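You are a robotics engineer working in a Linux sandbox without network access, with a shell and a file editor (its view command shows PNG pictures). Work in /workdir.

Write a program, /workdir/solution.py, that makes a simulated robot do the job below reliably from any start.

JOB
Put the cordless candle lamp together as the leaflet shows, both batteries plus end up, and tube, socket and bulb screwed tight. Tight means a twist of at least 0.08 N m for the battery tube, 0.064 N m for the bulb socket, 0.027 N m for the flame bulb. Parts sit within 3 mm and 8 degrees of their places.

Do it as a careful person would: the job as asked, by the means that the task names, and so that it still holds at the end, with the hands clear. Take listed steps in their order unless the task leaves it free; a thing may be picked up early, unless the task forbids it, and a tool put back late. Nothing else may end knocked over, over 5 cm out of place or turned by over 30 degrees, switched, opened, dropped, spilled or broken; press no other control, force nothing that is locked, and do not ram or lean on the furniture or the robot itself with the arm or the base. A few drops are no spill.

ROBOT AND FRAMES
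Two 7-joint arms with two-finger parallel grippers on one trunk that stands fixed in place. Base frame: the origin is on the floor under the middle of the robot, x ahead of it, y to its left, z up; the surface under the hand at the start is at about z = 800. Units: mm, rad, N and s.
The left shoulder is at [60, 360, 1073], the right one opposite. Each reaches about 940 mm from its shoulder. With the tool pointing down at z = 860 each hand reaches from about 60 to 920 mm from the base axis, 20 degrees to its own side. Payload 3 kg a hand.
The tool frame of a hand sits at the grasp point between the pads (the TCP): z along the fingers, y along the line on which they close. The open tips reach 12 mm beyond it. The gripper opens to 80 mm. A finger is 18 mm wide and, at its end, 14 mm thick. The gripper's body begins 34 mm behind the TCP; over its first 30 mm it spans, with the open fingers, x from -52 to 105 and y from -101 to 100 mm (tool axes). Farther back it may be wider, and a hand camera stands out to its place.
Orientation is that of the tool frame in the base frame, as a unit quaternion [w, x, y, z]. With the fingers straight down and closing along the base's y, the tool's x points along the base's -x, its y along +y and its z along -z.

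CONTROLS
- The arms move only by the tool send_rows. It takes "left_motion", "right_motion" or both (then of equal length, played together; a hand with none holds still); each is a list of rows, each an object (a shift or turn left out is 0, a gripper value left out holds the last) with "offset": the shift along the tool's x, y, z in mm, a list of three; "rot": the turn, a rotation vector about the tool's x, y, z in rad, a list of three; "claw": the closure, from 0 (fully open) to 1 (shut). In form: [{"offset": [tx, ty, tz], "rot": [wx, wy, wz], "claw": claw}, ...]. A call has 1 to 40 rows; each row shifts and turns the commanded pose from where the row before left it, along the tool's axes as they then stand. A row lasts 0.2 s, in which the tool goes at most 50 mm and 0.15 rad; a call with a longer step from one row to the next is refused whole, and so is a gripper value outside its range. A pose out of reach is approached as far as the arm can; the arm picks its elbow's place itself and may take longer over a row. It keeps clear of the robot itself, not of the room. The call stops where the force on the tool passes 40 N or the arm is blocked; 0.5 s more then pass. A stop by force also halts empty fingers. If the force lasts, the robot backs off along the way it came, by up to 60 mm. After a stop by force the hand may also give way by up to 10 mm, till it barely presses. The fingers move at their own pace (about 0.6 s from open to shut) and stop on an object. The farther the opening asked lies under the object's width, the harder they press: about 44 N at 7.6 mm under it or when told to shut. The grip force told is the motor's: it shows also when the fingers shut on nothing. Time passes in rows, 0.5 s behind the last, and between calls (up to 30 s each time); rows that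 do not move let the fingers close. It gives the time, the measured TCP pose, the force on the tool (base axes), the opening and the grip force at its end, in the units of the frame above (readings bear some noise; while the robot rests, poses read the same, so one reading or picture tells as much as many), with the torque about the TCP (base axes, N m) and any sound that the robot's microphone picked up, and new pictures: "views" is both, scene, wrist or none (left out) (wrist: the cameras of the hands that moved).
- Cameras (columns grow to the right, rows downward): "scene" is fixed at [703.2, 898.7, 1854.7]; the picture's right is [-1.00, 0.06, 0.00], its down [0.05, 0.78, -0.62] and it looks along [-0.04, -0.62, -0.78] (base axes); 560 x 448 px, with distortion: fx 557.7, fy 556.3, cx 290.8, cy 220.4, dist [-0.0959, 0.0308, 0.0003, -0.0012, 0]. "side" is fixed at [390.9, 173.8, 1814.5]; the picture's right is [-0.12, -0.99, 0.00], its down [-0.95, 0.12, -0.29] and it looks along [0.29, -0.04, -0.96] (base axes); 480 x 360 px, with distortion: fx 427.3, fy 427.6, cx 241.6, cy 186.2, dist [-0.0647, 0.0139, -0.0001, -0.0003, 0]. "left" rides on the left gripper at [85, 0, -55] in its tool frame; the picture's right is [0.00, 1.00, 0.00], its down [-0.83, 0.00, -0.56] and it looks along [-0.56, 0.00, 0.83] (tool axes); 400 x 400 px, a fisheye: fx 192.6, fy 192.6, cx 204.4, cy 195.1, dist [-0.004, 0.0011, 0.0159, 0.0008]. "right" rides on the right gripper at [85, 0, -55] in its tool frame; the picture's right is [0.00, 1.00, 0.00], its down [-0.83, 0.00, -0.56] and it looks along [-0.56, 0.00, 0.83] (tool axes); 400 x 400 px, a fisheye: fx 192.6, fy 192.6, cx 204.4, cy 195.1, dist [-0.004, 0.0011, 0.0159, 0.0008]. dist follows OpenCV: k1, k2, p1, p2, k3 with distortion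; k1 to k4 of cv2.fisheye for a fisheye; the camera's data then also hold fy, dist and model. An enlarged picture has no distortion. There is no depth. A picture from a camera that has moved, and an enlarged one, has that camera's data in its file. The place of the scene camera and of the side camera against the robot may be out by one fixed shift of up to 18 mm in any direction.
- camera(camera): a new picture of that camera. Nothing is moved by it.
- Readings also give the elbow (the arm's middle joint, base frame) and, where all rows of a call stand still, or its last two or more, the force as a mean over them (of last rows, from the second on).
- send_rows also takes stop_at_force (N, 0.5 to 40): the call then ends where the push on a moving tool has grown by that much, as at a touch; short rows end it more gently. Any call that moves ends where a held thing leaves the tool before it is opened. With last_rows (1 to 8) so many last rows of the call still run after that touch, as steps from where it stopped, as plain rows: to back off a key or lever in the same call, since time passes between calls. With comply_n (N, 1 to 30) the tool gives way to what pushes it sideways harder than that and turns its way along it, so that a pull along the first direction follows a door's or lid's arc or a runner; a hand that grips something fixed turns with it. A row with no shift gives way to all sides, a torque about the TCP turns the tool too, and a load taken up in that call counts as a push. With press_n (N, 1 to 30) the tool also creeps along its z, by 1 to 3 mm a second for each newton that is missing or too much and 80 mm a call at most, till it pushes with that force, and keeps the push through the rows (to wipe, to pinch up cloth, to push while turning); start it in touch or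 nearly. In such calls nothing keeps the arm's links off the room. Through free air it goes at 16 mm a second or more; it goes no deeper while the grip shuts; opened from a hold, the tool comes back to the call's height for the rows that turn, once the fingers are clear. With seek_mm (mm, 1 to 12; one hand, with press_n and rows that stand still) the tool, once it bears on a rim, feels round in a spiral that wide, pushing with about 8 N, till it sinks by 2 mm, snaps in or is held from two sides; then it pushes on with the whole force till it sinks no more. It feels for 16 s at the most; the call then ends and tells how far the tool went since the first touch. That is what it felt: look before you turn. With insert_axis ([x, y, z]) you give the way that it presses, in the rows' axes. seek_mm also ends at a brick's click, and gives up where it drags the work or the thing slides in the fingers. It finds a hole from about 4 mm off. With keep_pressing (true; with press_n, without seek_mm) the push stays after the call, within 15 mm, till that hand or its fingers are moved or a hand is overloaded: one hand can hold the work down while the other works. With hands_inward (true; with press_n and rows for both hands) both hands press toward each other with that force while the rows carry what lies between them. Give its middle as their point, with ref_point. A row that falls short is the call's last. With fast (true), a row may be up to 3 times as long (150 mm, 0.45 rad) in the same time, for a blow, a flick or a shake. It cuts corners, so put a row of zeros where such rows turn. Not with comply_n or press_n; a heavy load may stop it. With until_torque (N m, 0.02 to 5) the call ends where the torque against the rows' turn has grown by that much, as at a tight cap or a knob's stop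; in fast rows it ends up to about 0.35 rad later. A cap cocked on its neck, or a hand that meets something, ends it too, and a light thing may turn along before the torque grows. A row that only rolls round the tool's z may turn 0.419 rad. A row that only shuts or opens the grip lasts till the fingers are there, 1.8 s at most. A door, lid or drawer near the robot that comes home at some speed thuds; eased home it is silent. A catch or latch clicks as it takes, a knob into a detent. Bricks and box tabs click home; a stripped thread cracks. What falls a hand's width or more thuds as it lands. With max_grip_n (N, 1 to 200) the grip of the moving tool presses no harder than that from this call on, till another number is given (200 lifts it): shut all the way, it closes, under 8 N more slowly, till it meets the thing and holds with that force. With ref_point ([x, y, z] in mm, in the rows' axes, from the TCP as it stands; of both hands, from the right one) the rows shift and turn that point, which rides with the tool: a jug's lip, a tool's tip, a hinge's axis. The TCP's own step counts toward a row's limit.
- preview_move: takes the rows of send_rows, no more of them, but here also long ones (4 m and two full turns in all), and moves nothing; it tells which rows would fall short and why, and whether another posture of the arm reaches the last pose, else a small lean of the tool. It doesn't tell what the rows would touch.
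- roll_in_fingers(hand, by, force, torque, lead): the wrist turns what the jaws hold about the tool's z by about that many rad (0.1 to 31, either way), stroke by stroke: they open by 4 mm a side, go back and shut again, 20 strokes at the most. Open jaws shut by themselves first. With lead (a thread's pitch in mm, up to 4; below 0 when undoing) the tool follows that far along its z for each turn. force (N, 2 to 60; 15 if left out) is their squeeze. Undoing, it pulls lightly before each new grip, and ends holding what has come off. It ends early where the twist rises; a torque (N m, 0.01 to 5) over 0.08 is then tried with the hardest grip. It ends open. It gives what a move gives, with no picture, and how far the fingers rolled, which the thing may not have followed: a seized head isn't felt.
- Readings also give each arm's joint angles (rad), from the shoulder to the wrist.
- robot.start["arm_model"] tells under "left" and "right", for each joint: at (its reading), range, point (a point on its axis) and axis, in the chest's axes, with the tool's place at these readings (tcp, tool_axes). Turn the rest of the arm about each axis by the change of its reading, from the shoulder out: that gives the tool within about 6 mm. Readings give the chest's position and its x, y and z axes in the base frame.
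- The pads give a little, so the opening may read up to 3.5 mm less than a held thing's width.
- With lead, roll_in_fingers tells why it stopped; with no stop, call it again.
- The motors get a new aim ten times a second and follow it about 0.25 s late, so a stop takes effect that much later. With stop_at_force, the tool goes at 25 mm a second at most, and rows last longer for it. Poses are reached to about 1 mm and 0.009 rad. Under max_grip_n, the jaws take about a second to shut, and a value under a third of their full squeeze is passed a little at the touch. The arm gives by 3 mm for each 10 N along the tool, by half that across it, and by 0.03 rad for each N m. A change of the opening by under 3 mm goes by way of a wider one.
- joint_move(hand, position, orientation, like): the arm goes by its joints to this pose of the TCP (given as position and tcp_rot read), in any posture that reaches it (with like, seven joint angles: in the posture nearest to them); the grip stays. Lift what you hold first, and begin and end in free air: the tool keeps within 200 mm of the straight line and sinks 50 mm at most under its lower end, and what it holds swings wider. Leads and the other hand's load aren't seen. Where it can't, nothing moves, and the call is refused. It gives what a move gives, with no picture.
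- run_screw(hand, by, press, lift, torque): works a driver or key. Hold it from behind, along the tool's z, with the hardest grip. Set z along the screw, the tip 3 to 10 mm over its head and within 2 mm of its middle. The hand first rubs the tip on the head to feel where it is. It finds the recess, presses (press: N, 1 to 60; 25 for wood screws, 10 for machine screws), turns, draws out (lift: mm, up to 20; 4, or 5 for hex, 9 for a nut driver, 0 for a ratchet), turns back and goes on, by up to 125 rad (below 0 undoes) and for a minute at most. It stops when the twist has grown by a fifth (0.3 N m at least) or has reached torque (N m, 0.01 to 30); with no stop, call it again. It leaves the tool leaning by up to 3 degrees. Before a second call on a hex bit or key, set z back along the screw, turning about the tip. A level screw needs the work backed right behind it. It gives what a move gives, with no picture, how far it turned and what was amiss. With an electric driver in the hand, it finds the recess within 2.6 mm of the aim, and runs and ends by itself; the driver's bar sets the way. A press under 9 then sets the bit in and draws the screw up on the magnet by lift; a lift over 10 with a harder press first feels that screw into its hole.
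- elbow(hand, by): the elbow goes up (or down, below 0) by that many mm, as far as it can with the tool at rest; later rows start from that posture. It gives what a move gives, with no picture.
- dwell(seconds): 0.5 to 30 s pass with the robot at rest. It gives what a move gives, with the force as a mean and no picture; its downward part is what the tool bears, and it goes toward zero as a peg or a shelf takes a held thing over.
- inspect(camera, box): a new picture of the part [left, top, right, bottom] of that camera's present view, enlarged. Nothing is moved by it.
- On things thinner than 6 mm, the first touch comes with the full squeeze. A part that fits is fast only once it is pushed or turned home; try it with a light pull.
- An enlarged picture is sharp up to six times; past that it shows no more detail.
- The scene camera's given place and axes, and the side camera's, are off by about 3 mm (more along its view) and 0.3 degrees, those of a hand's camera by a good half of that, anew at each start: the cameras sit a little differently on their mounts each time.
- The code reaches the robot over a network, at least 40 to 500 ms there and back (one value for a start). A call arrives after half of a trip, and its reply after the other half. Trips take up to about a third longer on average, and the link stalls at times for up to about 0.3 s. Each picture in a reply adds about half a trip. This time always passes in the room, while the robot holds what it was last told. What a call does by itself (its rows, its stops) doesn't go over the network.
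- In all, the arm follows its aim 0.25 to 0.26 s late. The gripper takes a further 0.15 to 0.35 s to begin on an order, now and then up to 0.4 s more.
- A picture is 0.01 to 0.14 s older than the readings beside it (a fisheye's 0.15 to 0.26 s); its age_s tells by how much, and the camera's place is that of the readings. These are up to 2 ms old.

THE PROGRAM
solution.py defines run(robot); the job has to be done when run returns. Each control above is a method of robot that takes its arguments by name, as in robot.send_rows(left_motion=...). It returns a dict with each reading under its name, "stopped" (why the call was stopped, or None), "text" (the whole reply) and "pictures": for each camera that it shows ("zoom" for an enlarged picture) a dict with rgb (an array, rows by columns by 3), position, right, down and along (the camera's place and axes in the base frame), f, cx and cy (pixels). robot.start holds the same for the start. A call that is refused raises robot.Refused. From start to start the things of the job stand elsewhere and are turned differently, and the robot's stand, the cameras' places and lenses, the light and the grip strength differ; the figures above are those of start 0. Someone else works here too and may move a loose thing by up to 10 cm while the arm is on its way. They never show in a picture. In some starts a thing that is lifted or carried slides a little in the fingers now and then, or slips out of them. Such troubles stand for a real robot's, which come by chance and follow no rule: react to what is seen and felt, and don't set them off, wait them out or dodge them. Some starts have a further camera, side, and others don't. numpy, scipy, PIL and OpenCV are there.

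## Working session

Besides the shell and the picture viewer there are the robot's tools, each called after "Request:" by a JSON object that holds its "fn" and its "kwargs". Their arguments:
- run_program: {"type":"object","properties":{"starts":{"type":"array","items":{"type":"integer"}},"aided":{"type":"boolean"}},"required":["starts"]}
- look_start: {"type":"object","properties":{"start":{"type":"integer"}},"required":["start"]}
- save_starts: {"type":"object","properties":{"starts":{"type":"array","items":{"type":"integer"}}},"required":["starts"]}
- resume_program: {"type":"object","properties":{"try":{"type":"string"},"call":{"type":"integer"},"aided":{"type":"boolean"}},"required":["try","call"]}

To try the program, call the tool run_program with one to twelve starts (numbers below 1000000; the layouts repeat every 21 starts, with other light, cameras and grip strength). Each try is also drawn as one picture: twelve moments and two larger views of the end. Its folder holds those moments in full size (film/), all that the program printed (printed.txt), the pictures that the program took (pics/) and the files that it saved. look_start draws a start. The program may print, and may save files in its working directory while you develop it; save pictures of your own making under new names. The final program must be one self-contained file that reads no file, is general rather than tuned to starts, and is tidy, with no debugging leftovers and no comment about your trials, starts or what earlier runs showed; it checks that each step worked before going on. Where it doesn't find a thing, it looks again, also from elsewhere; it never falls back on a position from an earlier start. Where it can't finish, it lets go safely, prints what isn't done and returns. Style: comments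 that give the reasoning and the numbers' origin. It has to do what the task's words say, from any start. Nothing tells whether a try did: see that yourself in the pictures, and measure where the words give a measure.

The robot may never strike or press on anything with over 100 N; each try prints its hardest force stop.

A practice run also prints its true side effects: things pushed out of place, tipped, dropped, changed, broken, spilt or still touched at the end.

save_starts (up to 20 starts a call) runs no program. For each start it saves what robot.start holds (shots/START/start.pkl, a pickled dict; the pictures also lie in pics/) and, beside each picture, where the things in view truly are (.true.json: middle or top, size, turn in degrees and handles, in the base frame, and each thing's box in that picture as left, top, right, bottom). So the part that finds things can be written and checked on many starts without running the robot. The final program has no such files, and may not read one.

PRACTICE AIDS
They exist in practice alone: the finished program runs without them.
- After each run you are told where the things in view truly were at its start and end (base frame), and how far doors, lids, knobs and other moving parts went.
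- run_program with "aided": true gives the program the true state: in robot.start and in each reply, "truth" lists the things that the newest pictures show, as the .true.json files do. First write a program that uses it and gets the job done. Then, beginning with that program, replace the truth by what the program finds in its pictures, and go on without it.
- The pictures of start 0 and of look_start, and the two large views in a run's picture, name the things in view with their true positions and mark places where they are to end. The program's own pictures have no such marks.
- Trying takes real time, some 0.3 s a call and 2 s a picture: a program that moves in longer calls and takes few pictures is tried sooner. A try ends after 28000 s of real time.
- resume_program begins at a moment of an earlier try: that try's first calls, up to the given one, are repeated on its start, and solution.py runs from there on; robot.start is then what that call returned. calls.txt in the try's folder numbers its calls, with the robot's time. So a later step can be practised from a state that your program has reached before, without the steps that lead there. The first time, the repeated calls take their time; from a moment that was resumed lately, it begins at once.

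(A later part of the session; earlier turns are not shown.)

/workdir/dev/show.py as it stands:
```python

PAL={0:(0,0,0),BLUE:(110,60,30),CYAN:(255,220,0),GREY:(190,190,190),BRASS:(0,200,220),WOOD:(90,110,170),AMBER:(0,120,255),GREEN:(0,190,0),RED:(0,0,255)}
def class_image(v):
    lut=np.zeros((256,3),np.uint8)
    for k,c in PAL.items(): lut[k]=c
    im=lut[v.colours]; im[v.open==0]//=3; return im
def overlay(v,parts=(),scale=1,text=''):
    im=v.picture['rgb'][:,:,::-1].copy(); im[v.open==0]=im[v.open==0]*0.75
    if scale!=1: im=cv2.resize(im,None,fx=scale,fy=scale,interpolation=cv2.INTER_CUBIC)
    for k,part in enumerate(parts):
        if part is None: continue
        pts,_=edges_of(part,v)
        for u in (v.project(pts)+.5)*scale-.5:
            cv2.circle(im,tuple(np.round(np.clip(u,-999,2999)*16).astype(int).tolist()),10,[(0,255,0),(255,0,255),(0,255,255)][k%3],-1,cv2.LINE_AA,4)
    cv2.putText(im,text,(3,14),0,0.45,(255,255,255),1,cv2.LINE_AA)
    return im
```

```bash
cd /workdir && n=$(grep -n "practice only: let go" solution.py | cut -d: -f1) && tail -n +$n solution.py > dev/drop.py && cat > mkdrop.sh <<'E'
#!/bin/sh
cd /workdir
{ cat src/[0-9]*.py dev/show.py dev/debug.py; echo "STEPS_TO_DROP = $1; SEED = ${2:-0}"; cat dev/drop.py; } > solution.py
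python -m py_compile solution.py; rm -rf __pycache__
E
chmod +x mkdrop.sh; cp -r src tmp/src_v3; cat src/0_head.py src/1_vision.py
```

```text
"""Put the cordless candle lamp together in the order of its leaflet.

The hand cameras find the parts on the sideboard. Each part is gripped, measured in the
fingers, set on the lamp by touch, screwed tight where it has a thread, and then looked at.
All lengths are in mm, angles in rad, forces in N and torques in N m.
"""
import itertools
from contextlib import suppress
from dataclasses import dataclass, replace
from functools import cache, cached_property

import cv2
import numpy as np
from scipy.spatial.transform import Rotation

TABLE = 800.0                      # height of the sideboard's top, from the task
UP = np.array([0.0, 0.0, 1.0])


class Trouble(Exception):
    """A step did not work out; the text says what was seen or felt."""


def unit(vector):
    return vector / np.maximum(np.linalg.norm(vector, axis=-1, keepdims=True), 1e-9)


def turn(rotation_vector):
    return Rotation.from_rotvec(rotation_vector).as_matrix()


def heading(angle):
    return np.stack([np.cos(angle), np.sin(angle), 0.0 * angle], -1)


def spokes(angles, sides):
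    return np.stack([np.cos(angles), np.sin(angles)], -1) @ sides


def square_to(vectors, axes):
    """The unit vectors along what is left of these vectors without their share along the axes."""
    return unit(vectors - axes * np.sum(vectors * axes, -1, keepdims=True))


def grid(*axes):
    """All combinations of the given values, one to a row."""
    return np.stack(np.meshgrid(*axes, indexing="ij"), -1).reshape(-1, len(axes))


def span(reach, step):
    """Values from -reach to reach, zero among them, at most a step apart."""
    count = int(np.ceil(reach / step))
    return np.linspace(-reach, reach, 2 * count + 1)


# ---------------------------------------------------------------------------------------------
# The parts
# ---------------------------------------------------------------------------------------------

# Colours are bits, so that a surface can allow several. Upright metal mirrors the blue top and
# the room, which takes it anywhere between brass, olive and grey.
BLUE, CYAN, GREY, BRASS, WOOD, AMBER, GREEN, RED = (1 << bit for bit in range(8))
METAL = BRASS | GREY | GREEN
GOLD = BRASS | GREEN               # the fringe of a highlight on brass
HOLLY = GREEN | RED | CYAN         # leaves, berries, and dark leaves against the top
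ANY = 255


@dataclass(frozen=True)
class Kind:
    """A part's shape: all of them are round about one axis. Heights count from its lower end."""
    name: str
    outline: tuple          # (height, radius, colour of the stretch that ends here), bottom to top
    rims: tuple             # (height, radius) of the circles that show as sharp edges
    bore: float             # radius of the opening in its upper end
    mark: tuple             # (colour, height) of the patch by which it is spotted
    grip: float             # height at which the pads' middle takes it
    leeway: float = 0.0     # they can take it this much lower when it lies on its side
    slope: float = 0.0      # of its axis when it does, from the outline

    @property
    def height(self):
        return self.outline[-1][0]

    @property
    def widest(self):
        return max(point[1] for point in self.outline)

    @property
    def topples(self):
        """Whether it can come to rest on its side; the flat parts fall back."""
        return self.height > 1.5 * self.widest

    @property
    def width(self):
        return 2 * self.radius(self.grip)

    def radius(self, height):
        heights, radii, _ = zip(*self.outline)
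        return np.interp(height, heights, radii, left=0.0, right=0.0)


# The sizes were measured on enlarged side views of the parts.
FOOT = Kind("foot",
            ((0, 47, METAL), (4, 47, METAL), (7, 43, GOLD), (16, 16, GOLD), (22, 12.5, GOLD),
             (27, 17, GOLD), (30, 17, GOLD), (30.1, 3.7, GOLD), (40, 3.7, GOLD)),
            ((4, 47), (30, 17), (40, 3.7)), 0.0, (BRASS, 10), 28.5)
TUBE = Kind("battery tube",
            ((0, 16, METAL), (13.9, 16, METAL), (14, 16, BRASS), (14.1, 9.5, BRASS), (120, 9.5, GREY)),
            ((0, 16), (14, 16), (120, 9.3), (120, 8)), 8.0, (BRASS, 14), 107, 80, -0.06)
BATTERY = Kind("battery",
               ((0, 6.3, CYAN), (1, 7.1, CYAN), (36, 7.1, CYAN), (48, 7.1, GREY), (48.9, 6.1, GREY), (49, 2.5, GREY),
                (50, 2.5, GREY)),
               ((1, 7.1), (36, 7.1), (48, 7.1), (50, 2.5)), 0.0, (CYAN, 16), 43, 34)
SLEEVE = Kind("candle sleeve",
              ((0, 12.5, RED), (96, 12.5, RED)),
              ((0, 12.5), (96, 12.5), (96, 10.5)), 10.5, (RED, 48), 84, 72)
RING = Kind("holly ring",
            ((0, 26, HOLLY), (14.6, 26, HOLLY)),
            ((14.6, 26), (14.6, 13.45), (0, 13.45)), 13.45, (GREEN, 11), 10.5)
SOCKET = Kind("bulb socket",
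              ((0, 13, METAL), (18, 13, METAL), (22, 9, BRASS)),
              ((0, 13), (18, 13), (22, 9), (22, 5.5)), 5.5, (BRASS, 20), 11)
BULB = Kind("flame bulb",
            ((0, 2.2, METAL), (3, 4.5, METAL), (12.5, 4.6, GREY), (20, 8.5, AMBER), (27, 10.5, AMBER),
             (34, 10, AMBER), (43, 7, AMBER), (52, 3.3, AMBER), (59, 0.4, AMBER)),
            ((3, 4.5), (12.5, 4.6)), 0.0, (AMBER, 32), 26.5)


@dataclass(frozen=True)
class Step:
    """A step of the leaflet. Heights are those of the part's lower end over the table."""
    kind: Kind
    seat: float             # in the finished lamp
    meets: float = 0.0      # level with the top of what is built so far
    enters: float = 0.0     # below this it has found its way on or in
    tight: float = 0.0      # the twist that the task asks for, if it has a thread


# The heights follow from the parts' sizes and from how deep they go into each other.
STEPS = (Step(FOOT, 0), Step(TUBE, 30, 40, 37, 0.08), Step(BATTERY, 48, 150, 143), Step(BATTERY, 98, 150, 143),
         Step(SLEEVE, 44, 150, 143), Step(RING, 44, 150, 134), Step(SOCKET, 143, 150, 148, 0.064),
         Step(BULB, 154.5, 165, 162.5, 0.027))


@cache
def built(count):
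    """The lamp after so many steps, as one shape: at each height, that of the widest part."""
    steps = STEPS[:count]
    levels = sorted({step.seat + point[0] for step in steps for point in step.kind.outline})
    outline = []
    for low, high in zip(levels, levels[1:]):
        middle = (low + high) / 2
        outer = max(steps, key=lambda step: step.kind.radius(middle - step.seat))
        colour = next(point[2] for point in outer.kind.outline if outer.seat + point[0] > middle)
        ledge = colour | (outline[-1][2] if outline else 0)
        outline += [(height, outer.kind.radius(height - outer.seat), tint)
                    for height, tint in ((low + 0.01, ledge), (high - 0.01, colour))]
    rims = [(step.seat + height, radius) for step in steps for height, radius in step.kind.rims]
    return replace(FOOT, name="lamp", outline=tuple(outline), rims=tuple(rims), bore=outer.kind.bore) if count > 1 else FOOT


@dataclass(frozen=True, eq=False)
class Part:
    """A part in some pose: the middle of its lower end, and its axis toward the upper end."""
    kind: Kind
    base: np.ndarray
    axis: np.ndarray

    def at(self, height):
        return self.base + np.multiply.outer(height, self.axis)

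    @property
    def middle(self):
        return self.at(self.kind.height / 2)

    @property
    def upright(self):
        return self.axis[2] > 0.98

    @property
    def bearing(self):
        return np.arctan2(self.axis[1], self.axis[0])

    def shifted(self, shift):
        return replace(self, base=self.base + shift)

    def swung(self, rotation_vector, pivot):
        swing = turn(rotation_vector)
        return Part(self.kind, pivot + swing @ (self.base - pivot), swing @ self.axis)

    def carried(self, position, rotation):
        """The same part, given in a tool's frame, in the frame in which the tool has this pose."""
        return Part(self.kind, position + rotation @ self.base, rotation @ self.axis)

    def seen_from(self, position, rotation):
        return Part(self.kind, (self.base - position) @ rotation, self.axis @ rotation)

    def sides(self, toward):
        """Two unit vectors square to the axis and to each other, the first facing `toward`."""
        first = square_to(toward, self.axis)
        return np.array([first, np.cross(self.axis, first)])

    @cached_property
    def any_sides(self):
        return self.sides(np.eye(3)[np.abs(self.axis).argmin()])

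    def circle(self, height, radius, count=20):
        return self.at(height) + radius * spokes(np.arange(count) * 2 * np.pi / count, self.any_sides)

    @cached_property
    def skin(self):
        """Points on the surface, about 9 mm apart: closer than the thinnest piece of a hand."""
        heights = np.union1d([point[0] for point in self.kind.outline], np.arange(0, self.kind.height, 9.0))
        return np.vstack([self.circle(height, radius, max(8, int(0.7 * radius)))
                          for height, radius in zip(heights, self.kind.radius(heights))])

    def contains(self, points, margin=0.0):
        height = (points - self.base) @ self.axis
        radius = self.kind.radius(height)
        return (radius > 0) & (np.linalg.norm(points - self.at(height), axis=-1) < radius + margin)

    def blocks(self, points):
        """Whether these points lie well within the part's wall, not in its bore."""
        off_axis = np.linalg.norm(np.cross(points - self.base, self.axis), axis=-1)
        return self.contains(points, -0.3) & (off_axis > self.kind.bore + 0.3 * (self.kind.bore > 0))


def standing(kind, x, y, height=0.0):
    return Part(kind, np.array([x, y, TABLE + height]), UP)


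def lying(kind, x, y, bearing):
    """A part on its side, with its middle over a place and its upper end toward a bearing."""
    run, rise = np.cos(kind.slope) * heading(bearing), np.sin(kind.slope)
    height = max(radius * np.cos(kind.slope) - along * rise for along, radius, _ in kind.outline)
    return Part(kind, np.array([x, y, TABLE + height]) - kind.height / 2 * run, run + rise * UP)


# ---------------------------------------------------------------------------------------------
# Pictures
# ---------------------------------------------------------------------------------------------

CAMERA_PLACE = np.array([85.0, 0.0, -55.0])     # in the tool frame, from the task
CAMERA_AXES = unit(np.array([[0.0, 1.0, 0.0], [-0.8268, 0.0, -0.5625], [-0.5625, 0.0, 0.8268]]))

# Each colour is a short line in the plane (log red/green, log blue/green), with a width. The
# plane's origin is the sideboard's blue, which takes out the camera's cast and the light; the
# lines were read off pixels of the parts themselves.
HUES = ((BLUE, (-0.03, 0.02), (0.03, -0.03), 0.07), (CYAN, (-0.30, 0.06), (-0.80, 0.15), 0.10),
        (GREY, (0.15, -0.17), (0.28, -0.38), 0.07), (BRASS, (0.36, -0.62), (0.50, -1.25), 0.06),
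        (WOOD, (0.47, -0.58), (0.52, -0.64), 0.05), (AMBER, (0.57, -0.90), (0.62, -1.40), 0.05),
        (GREEN, (-0.30, -0.80), (-0.10, -0.50), 0.13), (GREEN, (-0.25, -0.75), (0.10, -0.70), 0.10),
        (RED, (1.20, -0.25), (2.40, -0.25), 0.25))
HUE_STEP, HUE_LIMIT = 0.02, 2.6


def hue_chart():
    """The colour of each cell of that plane: the nearest line's, counted in its widths."""
    steps = span(HUE_LIMIT, HUE_STEP)
    cells = grid(steps, steps)
    distances = []
    for _, start, end, width in HUES:
        along = np.subtract(end, start)
        share = np.clip((cells - start) @ along / (along @ along), 0, 1)
        distances.append(np.linalg.norm(cells - start - np.outer(share, along), axis=1) / width)
    chart = np.array([hue[0] for hue in HUES], np.uint8)[np.argmin(distances, 0)]
    return np.where(np.min(distances, 0) < 3, chart, 0).astype(np.uint8).reshape(len(steps), -1)


HUE_CHART = hue_chart()


def table_colour(picture):
    """The median of the clearly blue pixels; the sideboard is the only large blue thing."""
    pixels = picture["rgb"].reshape(-1, 3) + 4.0
    blue = pixels[(pixels[:, 2] > 1.3 * pixels[:, 0]) & (pixels[:, 2] > 30)]
    if len(blue) < 0.03 * len(pixels):
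        raise Trouble("the sideboard is not in view")
    return np.median(blue, axis=0)


class View:
    """A picture of a hand's camera, with the pose that the tool had when it was taken."""

    def __init__(self, picture, opening, offset=np.zeros(3), mount_error=np.zeros(3), balance=None):
        self.picture = picture
        self.rgb = picture["rgb"].astype(np.float32)
        self.size = np.array(self.rgb.shape[1::-1])
        self.axes = np.array([picture["right"], picture["down"], picture["along"]], float)
        # The given place is the tool's pose with the nominal mount, but for a steady offset from
        # the arm's own readings; so it tells that pose too.
        self.tool_rotation = Rotation.from_matrix(self.axes.T @ CAMERA_AXES).as_matrix()
        self.tool_position = picture["position"] + offset - self.tool_rotation @ CAMERA_PLACE
        self.eye = self.tool_position + self.tool_rotation @ (CAMERA_PLACE + mount_error)
        self.centre = np.array([picture["cx"], picture["cy"]]) - 0.5    # pixels count from their middles here
        self.focal = np.array([picture["f"], picture.get("fy", picture["f"])])
        self.lens = picture["dist"] if picture.get("model") == "fisheye" else None
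        self.open = self.past_hand(opening)
        self.colours = None if balance is None else self.classify(balance)
        self.slopes = {}

    def bent(self, angle):
        """How far from the centre, in focal lengths, a ray at this angle to the axis lands."""
        if self.lens is None:
            return np.tan(np.minimum(angle, 1.5))
        return angle * (1 + sum(k * np.minimum(angle, 1.3) ** (2 * n + 2) for n, k in enumerate(self.lens)))

    def project(self, points):
        local = (points - self.eye) @ self.axes.T
        off = np.maximum(np.hypot(local[..., 0], local[..., 1]), 1e-9)
        scale = self.bent(np.arctan2(off, local[..., 2])) / off
        return self.centre + self.focal * local[..., :2] * scale[..., None]

    def on_level(self, pixels, z):
        """Where the rays of these pixels meet the level plane at height z."""
        flat = (pixels - self.centre) / self.focal
        angles = np.linspace(0, 1.4, 600)
        angle = np.interp(np.linalg.norm(flat, axis=-1, keepdims=True), self.bent(angles), angles)
        rays = np.concatenate([unit(flat) * np.sin(angle), np.cos(angle)], -1) @ self.axes
        return self.eye + rays * (z - self.eye[2]) / np.minimum(rays[..., 2:], -1e-3)

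    def pixel_size(self, point):
        pair = self.project(np.array([point, point + self.axes[0]]))
        return 1 / np.linalg.norm(pair[1] - pair[0])

    def read(self, image, points):
        """The pixels of an image of this view at these points in space, 0 outside it."""
        pixels = np.round(self.project(points)).astype(int)
        inside = ((pixels >= 0) & (pixels < self.size)).all(-1)
        pixels = np.clip(pixels, 0, self.size - 1)
        return image[pixels[..., 1], pixels[..., 0]] * inside

    def fill(self, image, points, value):
        """Paint the convex outline of some points."""
        pixels = np.clip(self.project(points), -4000, 4000)
        cv2.fillConvexPoly(image, cv2.convexHull(np.round(16 * pixels).astype(np.int32)), int(value), shift=4)

    def paint(self, image, part, value=None, swell=0.0):
        """Paint a part stretch by stretch, far end first, in its colours or with one value."""
        outline = part.kind.outline
        eye_height = (self.eye - part.base) @ part.axis
        stretches = sorted(zip(outline, outline[1:]), key=lambda ends: -abs(ends[0][0] + ends[1][0] - 2 * eye_height))
        for low, high in stretches:
            ends = np.vstack([part.circle(height, radius + swell) for height, radius, _ in (low, high)])
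            self.fill(image, ends, high[2] if value is None else value)
        if value is None and part.kind.bore and not 0 < eye_height < part.kind.height:
            self.fill(image, part.circle(np.clip(eye_height, 0, part.kind.height), part.kind.bore), ANY)

    def past_hand(self, opening):
        """The mask of the pixels that show the room, not the hand or the lens's black rim."""
        mask = np.ones(self.rgb.shape[:2], np.uint8)
        palm = [(22, 22, y, y + 20, -35, -35) for y in range(-110, 110, 20)]
        for box in [*finger_boxes(opening), *palm]:
            corners = grid(box[:2], box[2:4], box[4:])
            if box in palm:
                corners = np.vstack([corners, corners + (0, 0, -45)])
            self.fill(mask, self.tool_position + corners @ self.tool_rotation.T, 0)
        if self.lens is not None:
            mask[cv2.blur(self.rgb.max(2), (3, 3)) < 8] = 0
        return cv2.erode(mask, np.ones((3, 3), np.uint8))

    def hide(self, parts):
        """Leave out the pixels that these parts cover."""
        for part in parts:
            self.paint(self.open, part, 0, swell=1.5)

    def classify(self, balance):
        logs = np.log((cv2.GaussianBlur(self.rgb, (0, 0), 0.6) + 4) / balance)
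        cells = np.clip((logs - logs[..., 1:2] + HUE_LIMIT) / HUE_STEP + 0.5, 0, len(HUE_CHART) - 1).astype(int)
        return HUE_CHART[cells[..., 0], cells[..., 2]]

    def edge_strength(self, points, directions, blur):
        """From 0 to 1, how clear an edge runs along these directions at the points (any number
        of sets of them). A step of 12 grey levels counts half, so faint edges have their say."""
        blur = round(max(blur, 1.0), 1)
        if blur not in self.slopes:
            smooth = cv2.GaussianBlur(self.rgb, (0, 0), blur)
            across, down = (cv2.Sobel(smooth, cv2.CV_32F, x, 1 - x, scale=2.5 * blur / 8) for x in (1, 0))
            self.slopes[blur] = np.dstack([(across ** 2).mean(2), (across * down).mean(2), (down ** 2).mean(2)])
        pixels = self.project(points).astype(np.float32)
        middle = points[len(points) // 2]
        x, y = unit(self.project(middle + 0.1 * directions) - self.project(middle)).T
        xx, xy, yy = np.moveaxis(cv2.remap(self.slopes[blur], pixels, None, cv2.INTER_LINEAR), -1, 0)
        crossing = np.maximum(xx * y * y - 2 * xy * x * y + yy * x * x, 0)
        step = np.maximum(np.sqrt(crossing) - np.sqrt(np.maximum(xx + yy - crossing, 0)), 0)
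        return step / (step + 12)


def edges_of(part, view, others=()):
    """Points and directions of the rims and flanks that the view sees of a part."""
    points, directions = [], []
    to_eye = view.eye - part.base
    eye_height, sides = to_eye @ part.axis, part.sides(to_eye)
    eye_distance = max(np.linalg.norm(view.eye - part.at(eye_height)), 1e-3)
    for height, radius in part.kind.rims:
        angles = np.linspace(0, 2 * np.pi, int(np.clip(4 * radius, 16, 90)), endpoint=False)
        points.append(part.at(height) + radius * spokes(angles, sides))
        directions.append(spokes(angles + np.pi / 2, sides))
    # The line of sight grazes each stretch at some angle round the axis. Between the stretches the
    # contour runs round the part, which is all there is of it when the bulb is seen end on.
    levels, radii, _ = np.transpose(part.kind.outline)
    slopes = np.diff(radii) / np.diff(levels)
    grazing = np.arccos(np.clip((radii[1:] + slopes * (eye_height - levels[1:])) / eye_distance, -1, 1))
    for n, side in itertools.product(range(len(slopes)), (-1, 1)):
        heights, spoke = np.arange(levels[n] + 1, levels[n + 1], 2.0), spokes(side * grazing[n], sides)
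        if np.sin(grazing[n]) > 0.3:
            points.append(part.at(heights) + np.outer(part.kind.radius(heights), spoke))
            directions.append(np.tile(unit(part.axis + slopes[n] * spoke), (len(heights), 1)))
        if n and part.kind is BULB:
            angles = side * np.arange(*np.sort(grazing[n - 1:n + 1]), 1.5 / radii[n])[1:]
            points.append(part.at(levels[n]) + radii[n] * spokes(angles, sides))
            directions.append(spokes(angles + np.pi / 2, sides))
    points, directions = np.vstack(points), np.vstack(directions)
    sight_lines = points + np.multiply.outer(np.geomspace(0.7, 150, 70), unit(view.eye - points))
    seen = view.read(view.open, points) > 0
    for body in (part, *others):
        seen &= ~body.blocks(sight_lines).any(0)
    return points[seen], directions[seen]


def align(view, edges, reach, finest=0.2, doubt=0.003):
    """Fit a model to the picture's edges by searching grids that get ever finer.

    edges(values) gives the model's points and directions, and how each value moves the points.
    Each value is searched as far as its reach; a little doubt for each mm keeps those near zero
    that the picture does not tell. Returns the values and the mean edge strength.
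    """
    reach = np.array(reach, float)
    values = np.zeros(len(reach))
    while True:
        points, directions, motions = edges(values)
        if len(points) < 12:
            return values, 0.0
        step = max(reach.max() / (12 if len(reach) < 3 else 6), finest / 2)
        trials = grid(*(span(one, step) for one in reach))
        blur = max(0.8 * step, finest) / view.pixel_size(points.mean(0))
        scores = view.edge_strength(points + np.tensordot(trials, motions, 1), directions, blur).mean(1)
        best = np.argmax(scores - doubt * np.linalg.norm(values + trials, axis=1))
        values = values + trials[best]
        if step <= finest / 2:
            return values, scores[best]
        reach = np.minimum(reach, 2 * step)


def fit(view, part, shifts, reach, swing=None, others=(), above=-np.inf):
    """Shift a part along some directions till its edges above some z fit best. With swing, as
    (axis, height of the pivot on the part, greatest angle), it is turned as well."""
    normal, height, angle = swing or (UP, 0.0, 0.0)
    lever = max(height, part.kind.widest)       # turns the angle into mm at the lower end

    def moved(values):
        return part.swung(normal * values[-1] / lever, part.at(height)).shifted(values[:-1] @ shifts)

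    def edges(values):
        trial = moved(values if swing else np.append(values, 0.0))
        points, along = edges_of(trial, view, others)
        points, along = points[points[:, 2] > above], along[points[:, 2] > above]
        swinging = [np.cross(normal, points - trial.at(height)) / lever] if swing else []
        return points, along, np.array([*sliding(points, shifts), *swinging])

    values, strength = align(view, edges, [reach] * len(shifts) + [angle * lever] * bool(swing))
    return moved(values if swing else np.append(values, 0.0)), strength


def sliding(points, directions):
    return np.array([np.tile(direction, (len(points), 1)) for direction in directions])


def cap_strength(view, battery):
    """How clearly the rim and the nub of a battery's plus end show; it has 1 mm of play in the tube."""
    angles = np.arange(24) * np.pi / 12
    points = np.vstack([battery.at(height) + radius * heading(angles) for height, radius in battery.kind.rims[-2:]])
    along = np.tile(heading(angles + np.pi / 2), (2, 1))
    return align(view, lambda shift: (points + shift, along, sliding(points, np.eye(3))), (1.5, 1.5, 2))[1]


def find_mount_error(view):
    """How far the camera sits from its nominal place, from the pads of the fully open hand.

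    The lines are the pad's sharp borders in the tool frame, as the mean of many cameras has them.
    """
    lines = np.array([[(8.3, 50.1, -4.5), (8.3, 50.1, 6)], [(8.3, 41.5, 9.9), (8.3, 48.5, 9.9)],
                      [(7, 48.4, -6), (-7, 48.4, -6)], [(-8.3, 41.5, -6), (-8.3, 47, -6)],
                      [(-8.3, 40, -5), (-8.3, 40, -1)]])
    lines = np.vstack([lines, lines * (1, -1, 1)]) @ view.tool_rotation.T
    points = view.tool_position + np.linspace(lines[:, 0], lines[:, 1], 8).reshape(-1, 3)
    directions = np.tile(unit(lines[:, 1] - lines[:, 0]), (8, 1))
    axes = view.tool_rotation.T
    return align(view, lambda error: (points - error @ axes, directions, -sliding(points, axes)), (6, 6, 6), 0.1, 0.0)


def likeness(part, view):
    """How well the picture's colours bear a part out, and how much of it the view could show.

    The first is the share of its outline that has the right colour (a geometric mean, so that
    each of its colours has to be there), less the share of a 3 mm band around it that has the
    part's mark too: a patch of something larger is not the part.
    """
    corners = view.project(np.vstack([part.circle(height, part.kind.widest + 3, 8) for height in (0, part.kind.height)]))
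    low, high = np.clip([corners.min(0) - 2, corners.max(0) + 3], 0, view.size).astype(int)
    shown = view.read(view.open, part.skin).mean()
    if shown < 0.15 or (high - low).min() < 3:
        return 0.0, 0.0
    window = np.s_[low[1]:high[1], low[0]:high[0]]
    canvas = np.zeros_like(view.open)
    view.paint(canvas, part)
    expected, colours, seen = canvas[window], view.colours[window], view.open[window] > 0
    width = 2 * int(np.clip(3 / view.pixel_size(part.middle), 2, 12)) + 1
    band = (cv2.dilate(expected, np.ones((width, width), np.uint8)) > 0) & (expected == 0) & seen
    hits, weights = [0.01], [1e-9]
    for colour in set(np.unique(expected[seen])) - {0, ANY}:
        patch = colours[(expected == colour) & seen]
        hits.append(max(np.mean(patch & colour > 0), 0.01))
        weights.append(np.sqrt(len(patch)))
    spill = np.mean(colours[band] == part.kind.mark[0]) if band.any() else 0.0
    return np.exp(np.average(np.log(hits), weights=weights)) - spill, shown


def patches(view, colour, z):
    """Middles and areas of the picture's patches of one colour, taken to lie at height z."""
    mask = ((view.colours == colour) & (view.open > 0)).astype(np.uint8)
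    mask = cv2.morphologyEx(mask, cv2.MORPH_CLOSE, np.ones((3, 3), np.uint8))
    _, _, stats, middles = cv2.connectedComponentsWithStats(mask)
    for pixels, middle in zip(stats[1:, cv2.CC_STAT_AREA], middles[1:]):
        if pixels >= 6:
            point = view.on_level(middle, z)
            yield point, pixels * view.pixel_size(point) ** 2
```

```bash
cd /workdir && cat src/2_room.py src/3_hand.py
```

```text
# ---------------------------------------------------------------------------------------------
# What stands where
# ---------------------------------------------------------------------------------------------

CELL = 2.0                                      # of the map of the table
MAP_X, MAP_Y = np.arange(400, 1150, CELL), np.arange(-800, 900, CELL)    # more than the arms reach
LEAFLET_WIDTH, LEAFLET_DEPTH = 420.0, 195.0     # an A3 sheet on an easel, measured
LEAFLET_PROFILE = ((0, 130, 145, LEAFLET_DEPTH), (3, 267, 267, 30))      # depth against height
BLOCK_HEIGHT = 20.0
OTHER_HEIGHT = 100.0                            # allowed for things of unknown shape
SPOTTED = 0.35                                  # least likeness of a part that counts as seen


class Room:
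    """The sideboard's top and the things on it that have to stay as they are."""

    def __init__(self, views):
        self.cells = grid(MAP_X, MAP_Y, [TABLE]).reshape(len(MAP_X), len(MAP_Y), 3)
        seen = np.any([view.read(view.open, self.cells) for view in views], 0)
        blue = self.coloured(views, BLUE, 0) > 0
        top = max(self.regions(blue, 10), key=np.sum, default=None)
        if top is None:
            raise Trouble("the sideboard's top is not in view")
        rows, columns = top.sum(1), top.sum(0)
        self.front, self.back = MAP_X[rows > 0.15 * rows.max()][[0, -1]]
        self.right, self.left = MAP_Y[columns > 0.15 * columns.max()][[0, -1]]
        self.leaflet = self.find_leaflet(seen * (2.0 * blue - 1))
        self.points = self.leaflet_points()
        self.boxes = []
        # What else hides the top from all sides over more than 50 mm is the foot, told by its
        # brass, or the wooden block, or some other thing.
        covered = seen & ~blue & self.holds(self.cells, 4)
        brass, wood = self.coloured(views, BRASS, 10), self.coloured(views, WOOD, BLOCK_HEIGHT)
        for region in self.regions(covered, 50):
            if brass[region].mean() < 0.4:
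                outline = cv2.minAreaRect(self.cells[region][:, :2].astype(np.float32))
                self.add_box(outline, BLOCK_HEIGHT if wood[region].mean() > 0.4 else OTHER_HEIGHT)

    def coloured(self, views, colour, height):
        """For each cell, the share of the views with it in sight that show this colour there."""
        points = self.cells + height * UP
        votes = sum(view.read(view.open * (view.colours == colour), points).astype(float) for view in views)
        return votes / np.maximum(sum(view.read(view.open, points) for view in views), 1)

    @staticmethod
    def regions(mask, least_width):
        disc = cv2.getStructuringElement(cv2.MORPH_ELLIPSE, (int(least_width / CELL) | 1,) * 2)
        count, labels = cv2.connectedComponents(cv2.morphologyEx(mask.astype(np.uint8), cv2.MORPH_OPEN, disc))
        return [labels == label for label in range(1, count)]

    def find_leaflet(self, blueness):
        """The middle of the sheet's lower edge and the level direction in which it leans away.

        That edge is a line of the sheet's width with bare top before it and beyond its ends. The right
        end has the say, since the sheet hides some of the top beyond its left end from the lookouts.
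        """
        offsets = span(LEAFLET_WIDTH / 2 + 30, CELL)
        offsets = grid(offsets, offsets).reshape(len(offsets), -1, 2)
        best = (0.6, None)
        for angle in span(0.8, 0.02):
            away = heading(angle)
            depth, leftward = offsets @ away[:2], offsets @ (-away[1], away[0])
            outside = np.abs(leftward) - LEAFLET_WIDTH / 2
            before = (depth < 0) & (depth > -12) & (outside < 0)
            behind = (depth > 0) & (depth < 12) & (outside < 0)
            beyond = ((depth > 0) & (depth < 12) & (outside > 0) & (outside < 24)) * np.where(leftward < 0, 4, 1)
            pattern = 0.4 * before / before.sum() - 0.4 * behind / behind.sum() + 0.2 * beyond / beyond.sum()
            scores = cv2.filter2D(blueness, -1, pattern) * (self.cells[..., 0] < self.back - 100)
            if scores.max() > best[0]:
                best = (scores.max(), (self.cells.reshape(-1, 3)[scores.argmax()], away))
        return best[1]

    def leaflet_points(self):
        if self.leaflet is None:
            return np.zeros((0, 3))
        middle, away = self.leaflet
        depth, along, height = grid(np.arange(0, LEAFLET_DEPTH, 6), span(LEAFLET_WIDTH / 2 + 3, 14), [0]).T
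        height = np.interp(depth, *LEAFLET_PROFILE)
        ends = np.abs(along) > LEAFLET_WIDTH / 2
        sheet = middle + np.outer(depth, away) + np.outer(along, np.cross(UP, away)) + np.outer(height, UP)
        flanks = (sheet[ends] - np.multiply.outer(np.arange(14, 270, 14), UP)[:, None]).reshape(-1, 3)
        return np.vstack([sheet, flanks[flanks[:, 2] > TABLE]])

    def add_box(self, outline, height):
        (x, y), size, degrees = outline
        middle, half, axes = np.array([x, y, TABLE]), np.add(size, 2) / 2, turn(np.radians(degrees) * UP)
        local = grid(span(half[0], 10), span(half[1], 10), np.arange(height, 0, -14))
        outer = (np.abs(local[:, :2]) > half - 1).any(1) | (local[:, 2] == height)
        self.points = np.vstack([self.points, middle + local[outer] @ axes.T])
        self.boxes.append((middle, half, axes))

    def holds(self, points, margin=0.0):
        """Whether these points lie over the bare top, with a margin to its edges and to what
        stands on it. Behind the leaflet does not count."""
        x, y = points[..., 0], points[..., 1]
        inside = np.min([x - self.front, self.back - x, y - self.right, self.left - y], 0) > margin
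        if self.leaflet is not None:
            middle, away = self.leaflet
            beside = np.abs((points - middle) @ np.cross(UP, away)) - LEAFLET_WIDTH / 2
            inside &= np.maximum(beside, (middle - points) @ away) > margin
        for middle, half, axes in self.boxes:
            inside &= (np.abs((points - middle) @ axes[:, :2]) - half).max(-1) > margin
        return inside

    def hide_leaflet(self, view):
        """Leave out the sheet's pixels: its drawings have the colours of the parts."""
        if self.leaflet is not None:
            middle, away = self.leaflet
            top = LEAFLET_PROFILE[0][1] * away + LEAFLET_PROFILE[1][1] * UP
            corners = grid(span(LEAFLET_WIDTH / 2, 21), np.linspace(0, 1, 9))
            corners = (middle + np.outer(corners[:, 0], np.cross(UP, away)) + np.outer(corners[:, 1], top)).reshape(-1, 9, 3)
            for row, column in itertools.product(range(len(corners) - 1), range(8)):
                view.fill(view.open, corners[row:row + 2, column:column + 2].reshape(-1, 3), 0)


def backing(part, views):
    """The part's likeness over the views, each counting by how much of it they could show."""
    scores, shown = np.transpose([likeness(part, view) for view in views])
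    return scores @ shown / max(shown.sum(), 0.6)


def settle(part, views):
    """Move a guess about on the table till the views back it best."""
    score = backing(part, views)
    for step in (6.0, 3.0, 1.5):
        for _ in range(4):
            trials = [part.shifted(step * heading(quarter * np.pi / 2)) for quarter in range(4)]
            if not part.upright:
                trials += [part.swung(way * step / part.kind.height * UP, part.middle) for way in (-1.5, 1.5)]
            scores = [backing(trial, views) for trial in trials]
            if max(scores) <= score:
                break
            score, part = max(scores), trials[np.argmax(scores)]
    return score, part


def apart(one, other):
    """Whether two parts could both be where they are thought to be."""
    return not (one.contains(other.at(np.linspace(1, other.kind.height - 1, 9)), other.kind.radius(5)).any()
                or other.contains(one.at(np.linspace(1, one.kind.height - 1, 9)), one.kind.radius(5)).any())


def spot(models, views, room, others):
    """The best backed pose, with its score, for a part that is none of the others. The models are
    the ways in which it may stand or lie; each is put with its mark on every patch of that colour."""
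    kind = models[0].kind
    colour, height = kind.mark
    places = []
    for view in views:
        for point, area in patches(view, colour, models[0].at(height)[2]):
            if area > 0.25 * kind.widest ** 2 and room.holds(point, -10):
                if all(np.linalg.norm(point - place) > 5 for place in places):
                    places.append(point)
    guesses = [model.shifted(place - model.at(height)) for place in places for model in models]
    guesses = [guess for guess in guesses if all(apart(guess, other) for other in others)]
    guesses.sort(key=lambda guess: -backing(guess, views))
    found = [settle(guess, views) for guess in guesses[:3 if len(models) == 1 else 6]]
    found = [(score, part) for score, part in found if all(apart(part, other) for other in others)]
    return max(found, key=lambda pair: pair[0], default=(0.0, None))


def find(kind, views, room, others):
    """A part of this kind, or None. One that has slipped out of the fingers may have toppled, unless it
    is flat; so it is also tried lying, if under two thirds of its outline bear it out standing."""
    options = [spot([standing(kind, 0, 0)], views, room, others)]
    if options[0][0] < 0.65 and kind.topples:
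        options.append(spot([lying(kind, 0, 0, angle) for angle in np.arange(16) * np.pi / 8], views, room, others))
    score, part = max(options, key=lambda pair: pair[0])
    return part if score > SPOTTED else None


# ---------------------------------------------------------------------------------------------
# The hand's shape and the arm's reach
# ---------------------------------------------------------------------------------------------
# A pose is six numbers: the TCP, the tool's lean from straight down as a level rotation vector,
# and its yaw. The yaw is not wrapped, so it also tells which way round the wrist is wound.

PAD = 3.0           # the grooves in the pads cross this far beyond the TCP
FULL_OPEN = 80.0
# As (x, x, y, y, z, z) in the tool frame, from the task and side views of a hand: the palm, the
# box on its back, the camera, the camera's bracket, the wrist and the lug on the wrist.
HAND_BOXES = ((-21, 21, -103, 103, -130, -34), (-54, -21, -19, 19, -86, -43), (74, 111, -24, 24, -86, -48),
              (21, 80, -24, 24, -102, -68), (-45, 45, -45, 45, -300, -103), (-62, 0, -92, 0, -160, -110))
UPPER_ARM, FOREARM = 326.6, 392.8       # from the joints' places in the arm model
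WRIST_DROP, WRIST_OFFSET = 207.0, 88.0
FOREARM_KINK = 0.21                     # between the forearm's joint axis and its line
FOREARM_RADIUS, FOREARM_BULGE = 60.0, 78.0      # the wrist's housing stands out to one side
WIND = (-1.75, 3.3)                     # the last joint's range, less a third of a rad at each end


def finger_boxes(opening):
    """Tip and shank of both fingers, in the same form."""
    inner = opening / 2
    return [(-x, x, *sorted((side * (inner + near), side * (inner + far))), back, front)
            for side in (-1, 1) for x, near, far, back, front in ((10, 0, 15, -7, 12), (13, 8, 27, -36, -7))]


def rotation_of(poses):
    poses = np.asarray(poses)
    return turn(poses[..., [3, 4, 5]] * (1, 1, 0)) @ turn(poses[..., [3, 4, 5]] * UP) * (-1, 1, -1)


def poses_for(point, local, yaws, tilts):
    """Poses with these yaws, tilted about the tool's y, that put a point of the tool on `point`."""
    yaws, tilts = np.broadcast_arrays(yaws, tilts)
    poses = np.stack([0 * yaws, 0 * yaws, 0 * yaws, tilts * np.sin(yaws), -tilts * np.cos(yaws), yaws], -1)
    poses[..., :3] = point - rotation_of(poses) @ local
    return poses


def by_ends(held):
    return abs(held.axis[1]) > 0.95


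def tilt_of(held, like=None):
    """The tilt of the tool with which a part in the fingers stands upright, or lies like another."""
    tilt = 0.0 if by_ends(held) else np.arctan2(-held.axis[0], -held.axis[2])
    return tilt if like is None else tilt - np.sign(tilt) * np.arccos(like.axis[2])


def shifted(poses, shifts):
    return poses + shifts @ np.eye(3, 6)


def raised(poses, by):
    return shifted(poses, np.multiply.outer(by, UP))


def between(start, end, pace):
    """Poses from one to another; pace(gone, left) gives the length of each step. The steps also
    keep under the 0.15 rad that a row may turn."""
    length = max(np.linalg.norm(end[:3] - start[:3]), 1e-6)
    angle = np.linalg.norm(end[3:5] - start[3:5]) + abs(end[5] - start[5])
    longest = 0.135 * length / max(angle, 1e-9)
    gone = [0.0]
    while gone[-1] < length:
        gone.append(min(gone[-1] + min(pace(gone[-1], length - gone[-1]), longest), length))
    return start + np.outer(np.array(gone[1:]) / length, end - start)


def line(start, end):
    """A straight way that starts gently and ends in short rows, which are met more exactly."""
    return between(start, end, lambda gone, left: min(45, 8 + gone, 1 + 0.6 * left))


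class Reach:
    """What poses an arm can take, by a plain model with the elbow up."""

    def __init__(self, shoulder, sign):
        self.shoulder = shoulder
        self.sign = sign        # the arms mirror each other: +1 right, -1 left

    def wrist(self, poses):
        tool = rotation_of(poses)[..., 2]
        flange = poses[..., :3] - WRIST_DROP * tool
        return flange - WRIST_OFFSET * square_to(flange - self.shoulder, tool)

    def spare(self, poses):
        """How much farther the arm could stretch."""
        return UPPER_ARM + FOREARM - np.linalg.norm(self.wrist(poses) - self.shoulder, axis=-1)

    def forearm(self, poses):
        """Unit vectors along the forearm and square to it, downward."""
        line = self.wrist(poses) - self.shoulder
        length = np.linalg.norm(line, axis=-1, keepdims=True)
        cosine = (length ** 2 + FOREARM ** 2 - UPPER_ARM ** 2) / (2 * length * FOREARM)
        dip = np.arccos(np.clip(cosine, -1, 1)) + FOREARM_KINK
        along = np.cos(dip) * line / length + np.sin(dip) * square_to(-UP, line / length)
        return along, square_to(-line, along)

    def wind(self, poses):
        """How far the last joint is wound; screwing a part on lowers the yaw."""
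        outward = square_to(self.forearm(poses)[0], rotation_of(poses)[..., 2])
        outward = np.einsum("...i,...ij->...j", outward, turn(poses[..., 3:] * (1, 1, 0)))
        return self.sign * (poses[..., 5] - np.arctan2(outward[..., 1], outward[..., 0]))

    def allows(self, poses, spare=4.0):
        """Also keeps the tool below the forearm's line or well beside it: the wrist bends little
        upward, and has to spin to get past that line."""
        along, below = self.forearm(poses)
        tool = rotation_of(poses)[..., 2]
        bend, swing = np.sum(tool * below, -1), np.abs(np.sum(tool * np.cross(along, below), -1))
        wind = self.wind(poses)
        return ((self.spare(poses) > spare) & ((bend > 0.06) | ((swing > 0.35) & (bend > -0.1)))
                & (wind > WIND[0] - 0.05) & (wind < WIND[1] + 0.05))

    def pulled_in(self, poses, spare=4.0):
        """The same poses, but drawn toward the shoulder where they are out of reach."""
        for _ in range(3):
            inward = unit((self.shoulder - poses[..., :3]) * (1, 1, 0))
            poses = shifted(poses, inward * np.maximum(spare - self.spare(poses), 0)[..., None])
        return poses

    def bearing(self, point):
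        return np.arctan2(point[1] - self.shoulder[1], point[0] - self.shoulder[0])

    def yaws(self, point, step=0.17):
        """The yaws that the hand can take over a point, from one end of its wind to the other."""
        return self.bearing(point) + self.sign * np.linspace(*WIND, int(np.ptp(WIND) / step) + 1)

    def yaws_along(self, part, skew=0.0):
        """Those yaws with which the fingers close across a lying part, or so much askew of that."""
        yaws = part.bearing + np.unique(grid(np.pi * np.arange(-3, 4), [-skew, skew]).sum(1).round(6))
        usable = self.yaws(part.base)
        return yaws[(yaws > usable.min()) & (yaws < usable.max())]

    def clearance(self, poses, opening, points, room, held=None):
        """For each pose, the least distance of the hand, the forearm and a held part from these
        points, from the wall and, but for the fingers, from the table."""
        poses = np.atleast_2d(poses)
        rotations, wrists = rotation_of(poses), self.wrist(poses)
        corners = np.vstack([grid(box[:2], box[2:4], box[4:]) for box in HAND_BOXES])
        corners = poses[:, None, :3] + corners @ rotations.transpose(0, 2, 1)
        bulges = unit(np.cross(self.forearm(poses)[0], rotations[..., 2]))
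        offsets = (points - wrists[:, None]).astype(np.float32)
        for way, ends in ((bulges, (0, FOREARM_BULGE)), (square_to(self.shoulder - wrists, bulges), (0, 300))):
            offsets -= np.clip(np.einsum("kni,ki->kn", offsets, way), *ends)[..., None] * way[:, None]
        forearm = np.minimum(np.linalg.norm(offsets, axis=-1).min(1, initial=np.inf),
                             wrists[:, 2] + FOREARM_BULGE * np.minimum(bulges[:, 2], 0) - TABLE)
        return np.min([room.back - corners[..., 0].max(1), corners[..., 2].min(1) - TABLE,
                       forearm - FOREARM_RADIUS, hand_gaps(poses, opening, points, held)], 0)


def hand_gaps(poses, opening, points, held=None):
    """For each pose, the least distance of these points from the hand and what it holds."""
    offsets = points - poses[:, None, :3]
    near = (np.linalg.norm(offsets, axis=-1) < 280).any(0)
    local = (offsets[:, near] @ rotation_of(poses)).astype(np.float32)
    gaps = []
    for box in np.array([*HAND_BOXES, *finger_boxes(opening)], np.float32):
        outside = np.maximum(np.maximum(box[::2] - local, local - box[1::2]), 0)
        gaps.append(np.sqrt(np.einsum("kni,kni->kn", outside, outside)))
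    if held is not None:
        height = (local - held.base) @ held.axis
        beside = np.linalg.norm(local - held.at(height), axis=-1) - held.kind.widest
        gaps.append(np.hypot(np.maximum(beside, 0), np.maximum(np.maximum(-height, height - held.kind.height), 0)))
    return np.min(gaps, axis=(0, 2), initial=100.0)


def lowest_point(pose, held):
    """How far the hand, with what it holds, reaches below the TCP."""
    points = [grid(box[:2], box[2:4], box[4:]) for box in (*HAND_BOXES, *finger_boxes(FULL_OPEN))]
    return -(np.vstack(points if held is None else [*points, held.skin]) @ rotation_of(pose)[2]).min()


class Arm:
    """One arm: its moves, its grip and its camera."""

    def __init__(self, robot, side):
        self.robot, self.side = robot, side
        start = robot.start
        shoulder = np.array(start["arm_model"][side]["point"][0]) @ start["chest axes"] + start["chest position"]
        self.reach = Reach(shoulder, 1 if side == "right" else -1)
        self.held = None            # the part in the fingers, in the tool frame
        self.shunned = []           # grips that have failed
        self.take_readings(start)
        self.aim = self.pose        # rows add to the commanded pose, which is not told
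        self.lens = start["pictures"][side]
        self.offset = self.pose[:3] - View(self.lens, self.opening).tool_position
        self.mount_error = self.balance = None

    def take_readings(self, reply):
        w, x, y, z = reply[f"{self.side}_tcp_rot"]
        rotation = Rotation.from_quat([x, y, z, w]).as_matrix()
        lean = unit(np.cross(-UP, rotation[:, 2])) * np.arccos(np.clip(-rotation[2, 2], -1, 1))
        across = turn(-lean) @ rotation[:, 1]
        self.pose = np.array([*reply[f"{self.side}_position"], *lean[:2], np.arctan2(-across[0], across[1])])
        joints = reply[f"{self.side}_joint angles"]
        self.pose[5] -= 2 * np.pi * np.round(self.reach.sign * (joints[6] + self.reach.wind(self.pose)) / (2 * np.pi))
        self.drift = abs(joints[2])     # the upper arm's roll, zero with the elbow up
        self.opening = reply[f"{self.side}_grip_width"]
        self.force = np.linalg.norm(reply[f"{self.side}_force"])

    def rows_to(self, poses):
        poses = np.vstack([self.aim, poses])
        rotations = rotation_of(poses)
        shifts = np.einsum("ni,nij->nj", np.diff(poses[:, :3], axis=0), rotations[:-1])
        turns = Rotation.from_matrix(rotations[:-1].transpose(0, 2, 1) @ rotations[1:]).as_rotvec()
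        return [{"offset": shift.tolist(), "rot": rot.tolist()} for shift, rot in zip(shifts, turns)]

    def send(self, rows, **options):
        reply = self.robot.send_rows(**{f"{self.side}_motion": rows}, **options)
        self.take_readings(reply)
        if self.held is not None and self.opening < 0.3 * self.held.kind.width:
            name, self.held, self.aim = self.held.kind.name, None, self.pose
            raise Trouble(f"the {name} left the fingers")
        return reply

    def can_follow(self, poses):
        """Ask the robot itself. A third of the poses tell as much as all."""
        poses = poses[::-1][::max(3, len(poses) // 39 + 1)][::-1]
        reply = self.robot.preview_move(**{f"{self.side}_motion": self.rows_to(poses)})
        return "row" not in str(reply.get(f"{self.side} hand would fall short"))

    def follow(self, poses, opening=None, **options):
        """Go through these poses, a row each. Returns the last reply."""
        for first in range(0, len(poses), 39):
            chunk = poses[first:first + 39]
            last = first + 39 >= len(poses)
            rows = self.rows_to(chunk) + [{}] * last
            if opening is not None:
                rows[0]["claw"] = 1 - opening / FULL_OPEN
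            reply = self.send(rows, **{name: value for name, value in options.items() if last or name != "views"})
            if reply["stopped"] or "press_n" in options:
                self.aim = self.pose
                break
            # A pose is met to about 1 mm. Within that, the reading and the sum of the rows are
            # both fair guesses of the commanded pose; beyond it, only the reading is.
            miss = self.pose - chunk[-1]
            astray = np.linalg.norm(miss[:3]) > 3 or np.abs(miss[3:]).max() > 0.015
            self.aim = chunk[-1] + miss * last * (1.0 if astray else 0.4)
        return reply

    def go(self, poses, **options):
        """Follow a way through free air, and make sure of its end. The heaviest part weighs 4 N."""
        goal, sinking = poses[-1], poses[0][2] < self.aim[2]
        for _ in range(3):
            reply = self.follow(poses, **options)
            if reply["stopped"] or self.force > 8 or (sinking and "leant on" in reply["text"]):
                raise Trouble(f"the {self.side} arm met something")
            miss = self.pose - goal
            if np.linalg.norm(miss[:3]) < 3 and np.abs(miss[3:]).max() < 0.015:
                return reply
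            if np.linalg.norm(miss[:3]) > 25:
                break
            poses = line(self.aim, goal)
        raise Trouble(f"the {self.side} arm fell {np.linalg.norm(miss[:3]):.0f} mm short")

    def move(self, goal, **options):
        return self.go(line(self.aim, goal), **options)

    def take_posture(self, joints):
        """Change to the posture nearest to these joint angles, with the tool ending where it is."""
        x, y, z, w = Rotation.from_matrix(rotation_of(self.pose)).as_quat().tolist()
        with suppress(self.robot.Refused):
            self.take_readings(self.robot.joint_move(hand=self.side, position=self.pose[:3].tolist(),
                                                     orientation=[w, x, y, z], like=joints))
            self.aim = self.pose

    def roll(self, yaw, pace=0.41, press=None, torque=None):
        """Turn the upright tool about its z, which rows may do by 0.419 rad. Tells whether the
        torque grew by so much."""
        count = max(int(np.ceil(abs(self.aim[5] - yaw) / pace)), 1)
        rows = [{"rot": [0, 0, (self.aim[5] - yaw) / count]}] * count
        if press is None:
            reply = self.send([{"offset": [0, 0, self.aim[2] - self.pose[2]]}, *rows, {}])
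        else:
            reply = self.send(rows + [{}], press_n=press, until_torque=torque)
        # A press leaves the commanded pose deeper than the real one, by 0.6 mm for each N.
        self.aim = self.pose if reply["stopped"] else raised(self.pose, -0.6 * (press or 0))
        return "torque" in (reply["stopped"] or "")

    def feel(self, goal, pace, force):
        """Go straight at `pace` mm a row till the push grows by `force`; tells if it did."""
        return bool(self.follow(between(self.aim, goal, lambda gone, left: pace), stop_at_force=force)["stopped"])

    def seek(self, direction):
        """Feel for an opening within 3 mm, pushing along a direction in the tool frame."""
        self.send([{}] * 2, press_n=6, seek_mm=3, insert_axis=direction.tolist())
        self.aim = self.pose

    def shut(self, force):
        self.send([{"claw": 1.0}], max_grip_n=force)

    def open(self, opening):
        self.held = None
        self.send([{"claw": 1 - min(opening, FULL_OPEN) / FULL_OPEN}], max_grip_n=200)

    def holding(self, pose=None):
        """The held part in the base frame."""
        pose = self.pose if pose is None else pose
        return self.held.carried(pose[:3], rotation_of(pose))

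    def calibrate(self, picture):
        error, strength = find_mount_error(View(picture, self.opening))
        if strength < 0.6:
            raise Trouble(f"the {self.side} camera does not show its fingers")
        self.mount_error, self.balance = error, table_colour(picture)

    def view(self, picture):
        return View(picture, self.opening, self.offset, self.mount_error, self.balance)

    def zoom(self, box):
        return self.view(self.robot.inspect(camera=self.side, box=box)["pictures"]["zoom"])

    def look_at(self, points, margin=10.0):
        """An enlarged picture with these points in it, and a margin in mm around them."""
        rotation = rotation_of(self.pose)
        right, down, along = CAMERA_AXES @ rotation.T
        place = self.pose[:3] + rotation @ CAMERA_PLACE
        wide = View({**self.lens, "position": place, "right": right, "down": down, "along": along}, self.opening)
        pixels = wide.project(points)
        side = np.ptp(pixels, axis=0).max() + 2 * margin / wide.pixel_size(points.mean(0))
        side = np.clip(side, wide.size[0] / 6, 0.6 * wide.size[0])      # sharp up to six times
        corner = np.clip((pixels.min(0) + pixels.max(0) - side) / 2, 0, wide.size - side)
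        return self.zoom([int(value) for value in (*corner, *(corner + side))])
```

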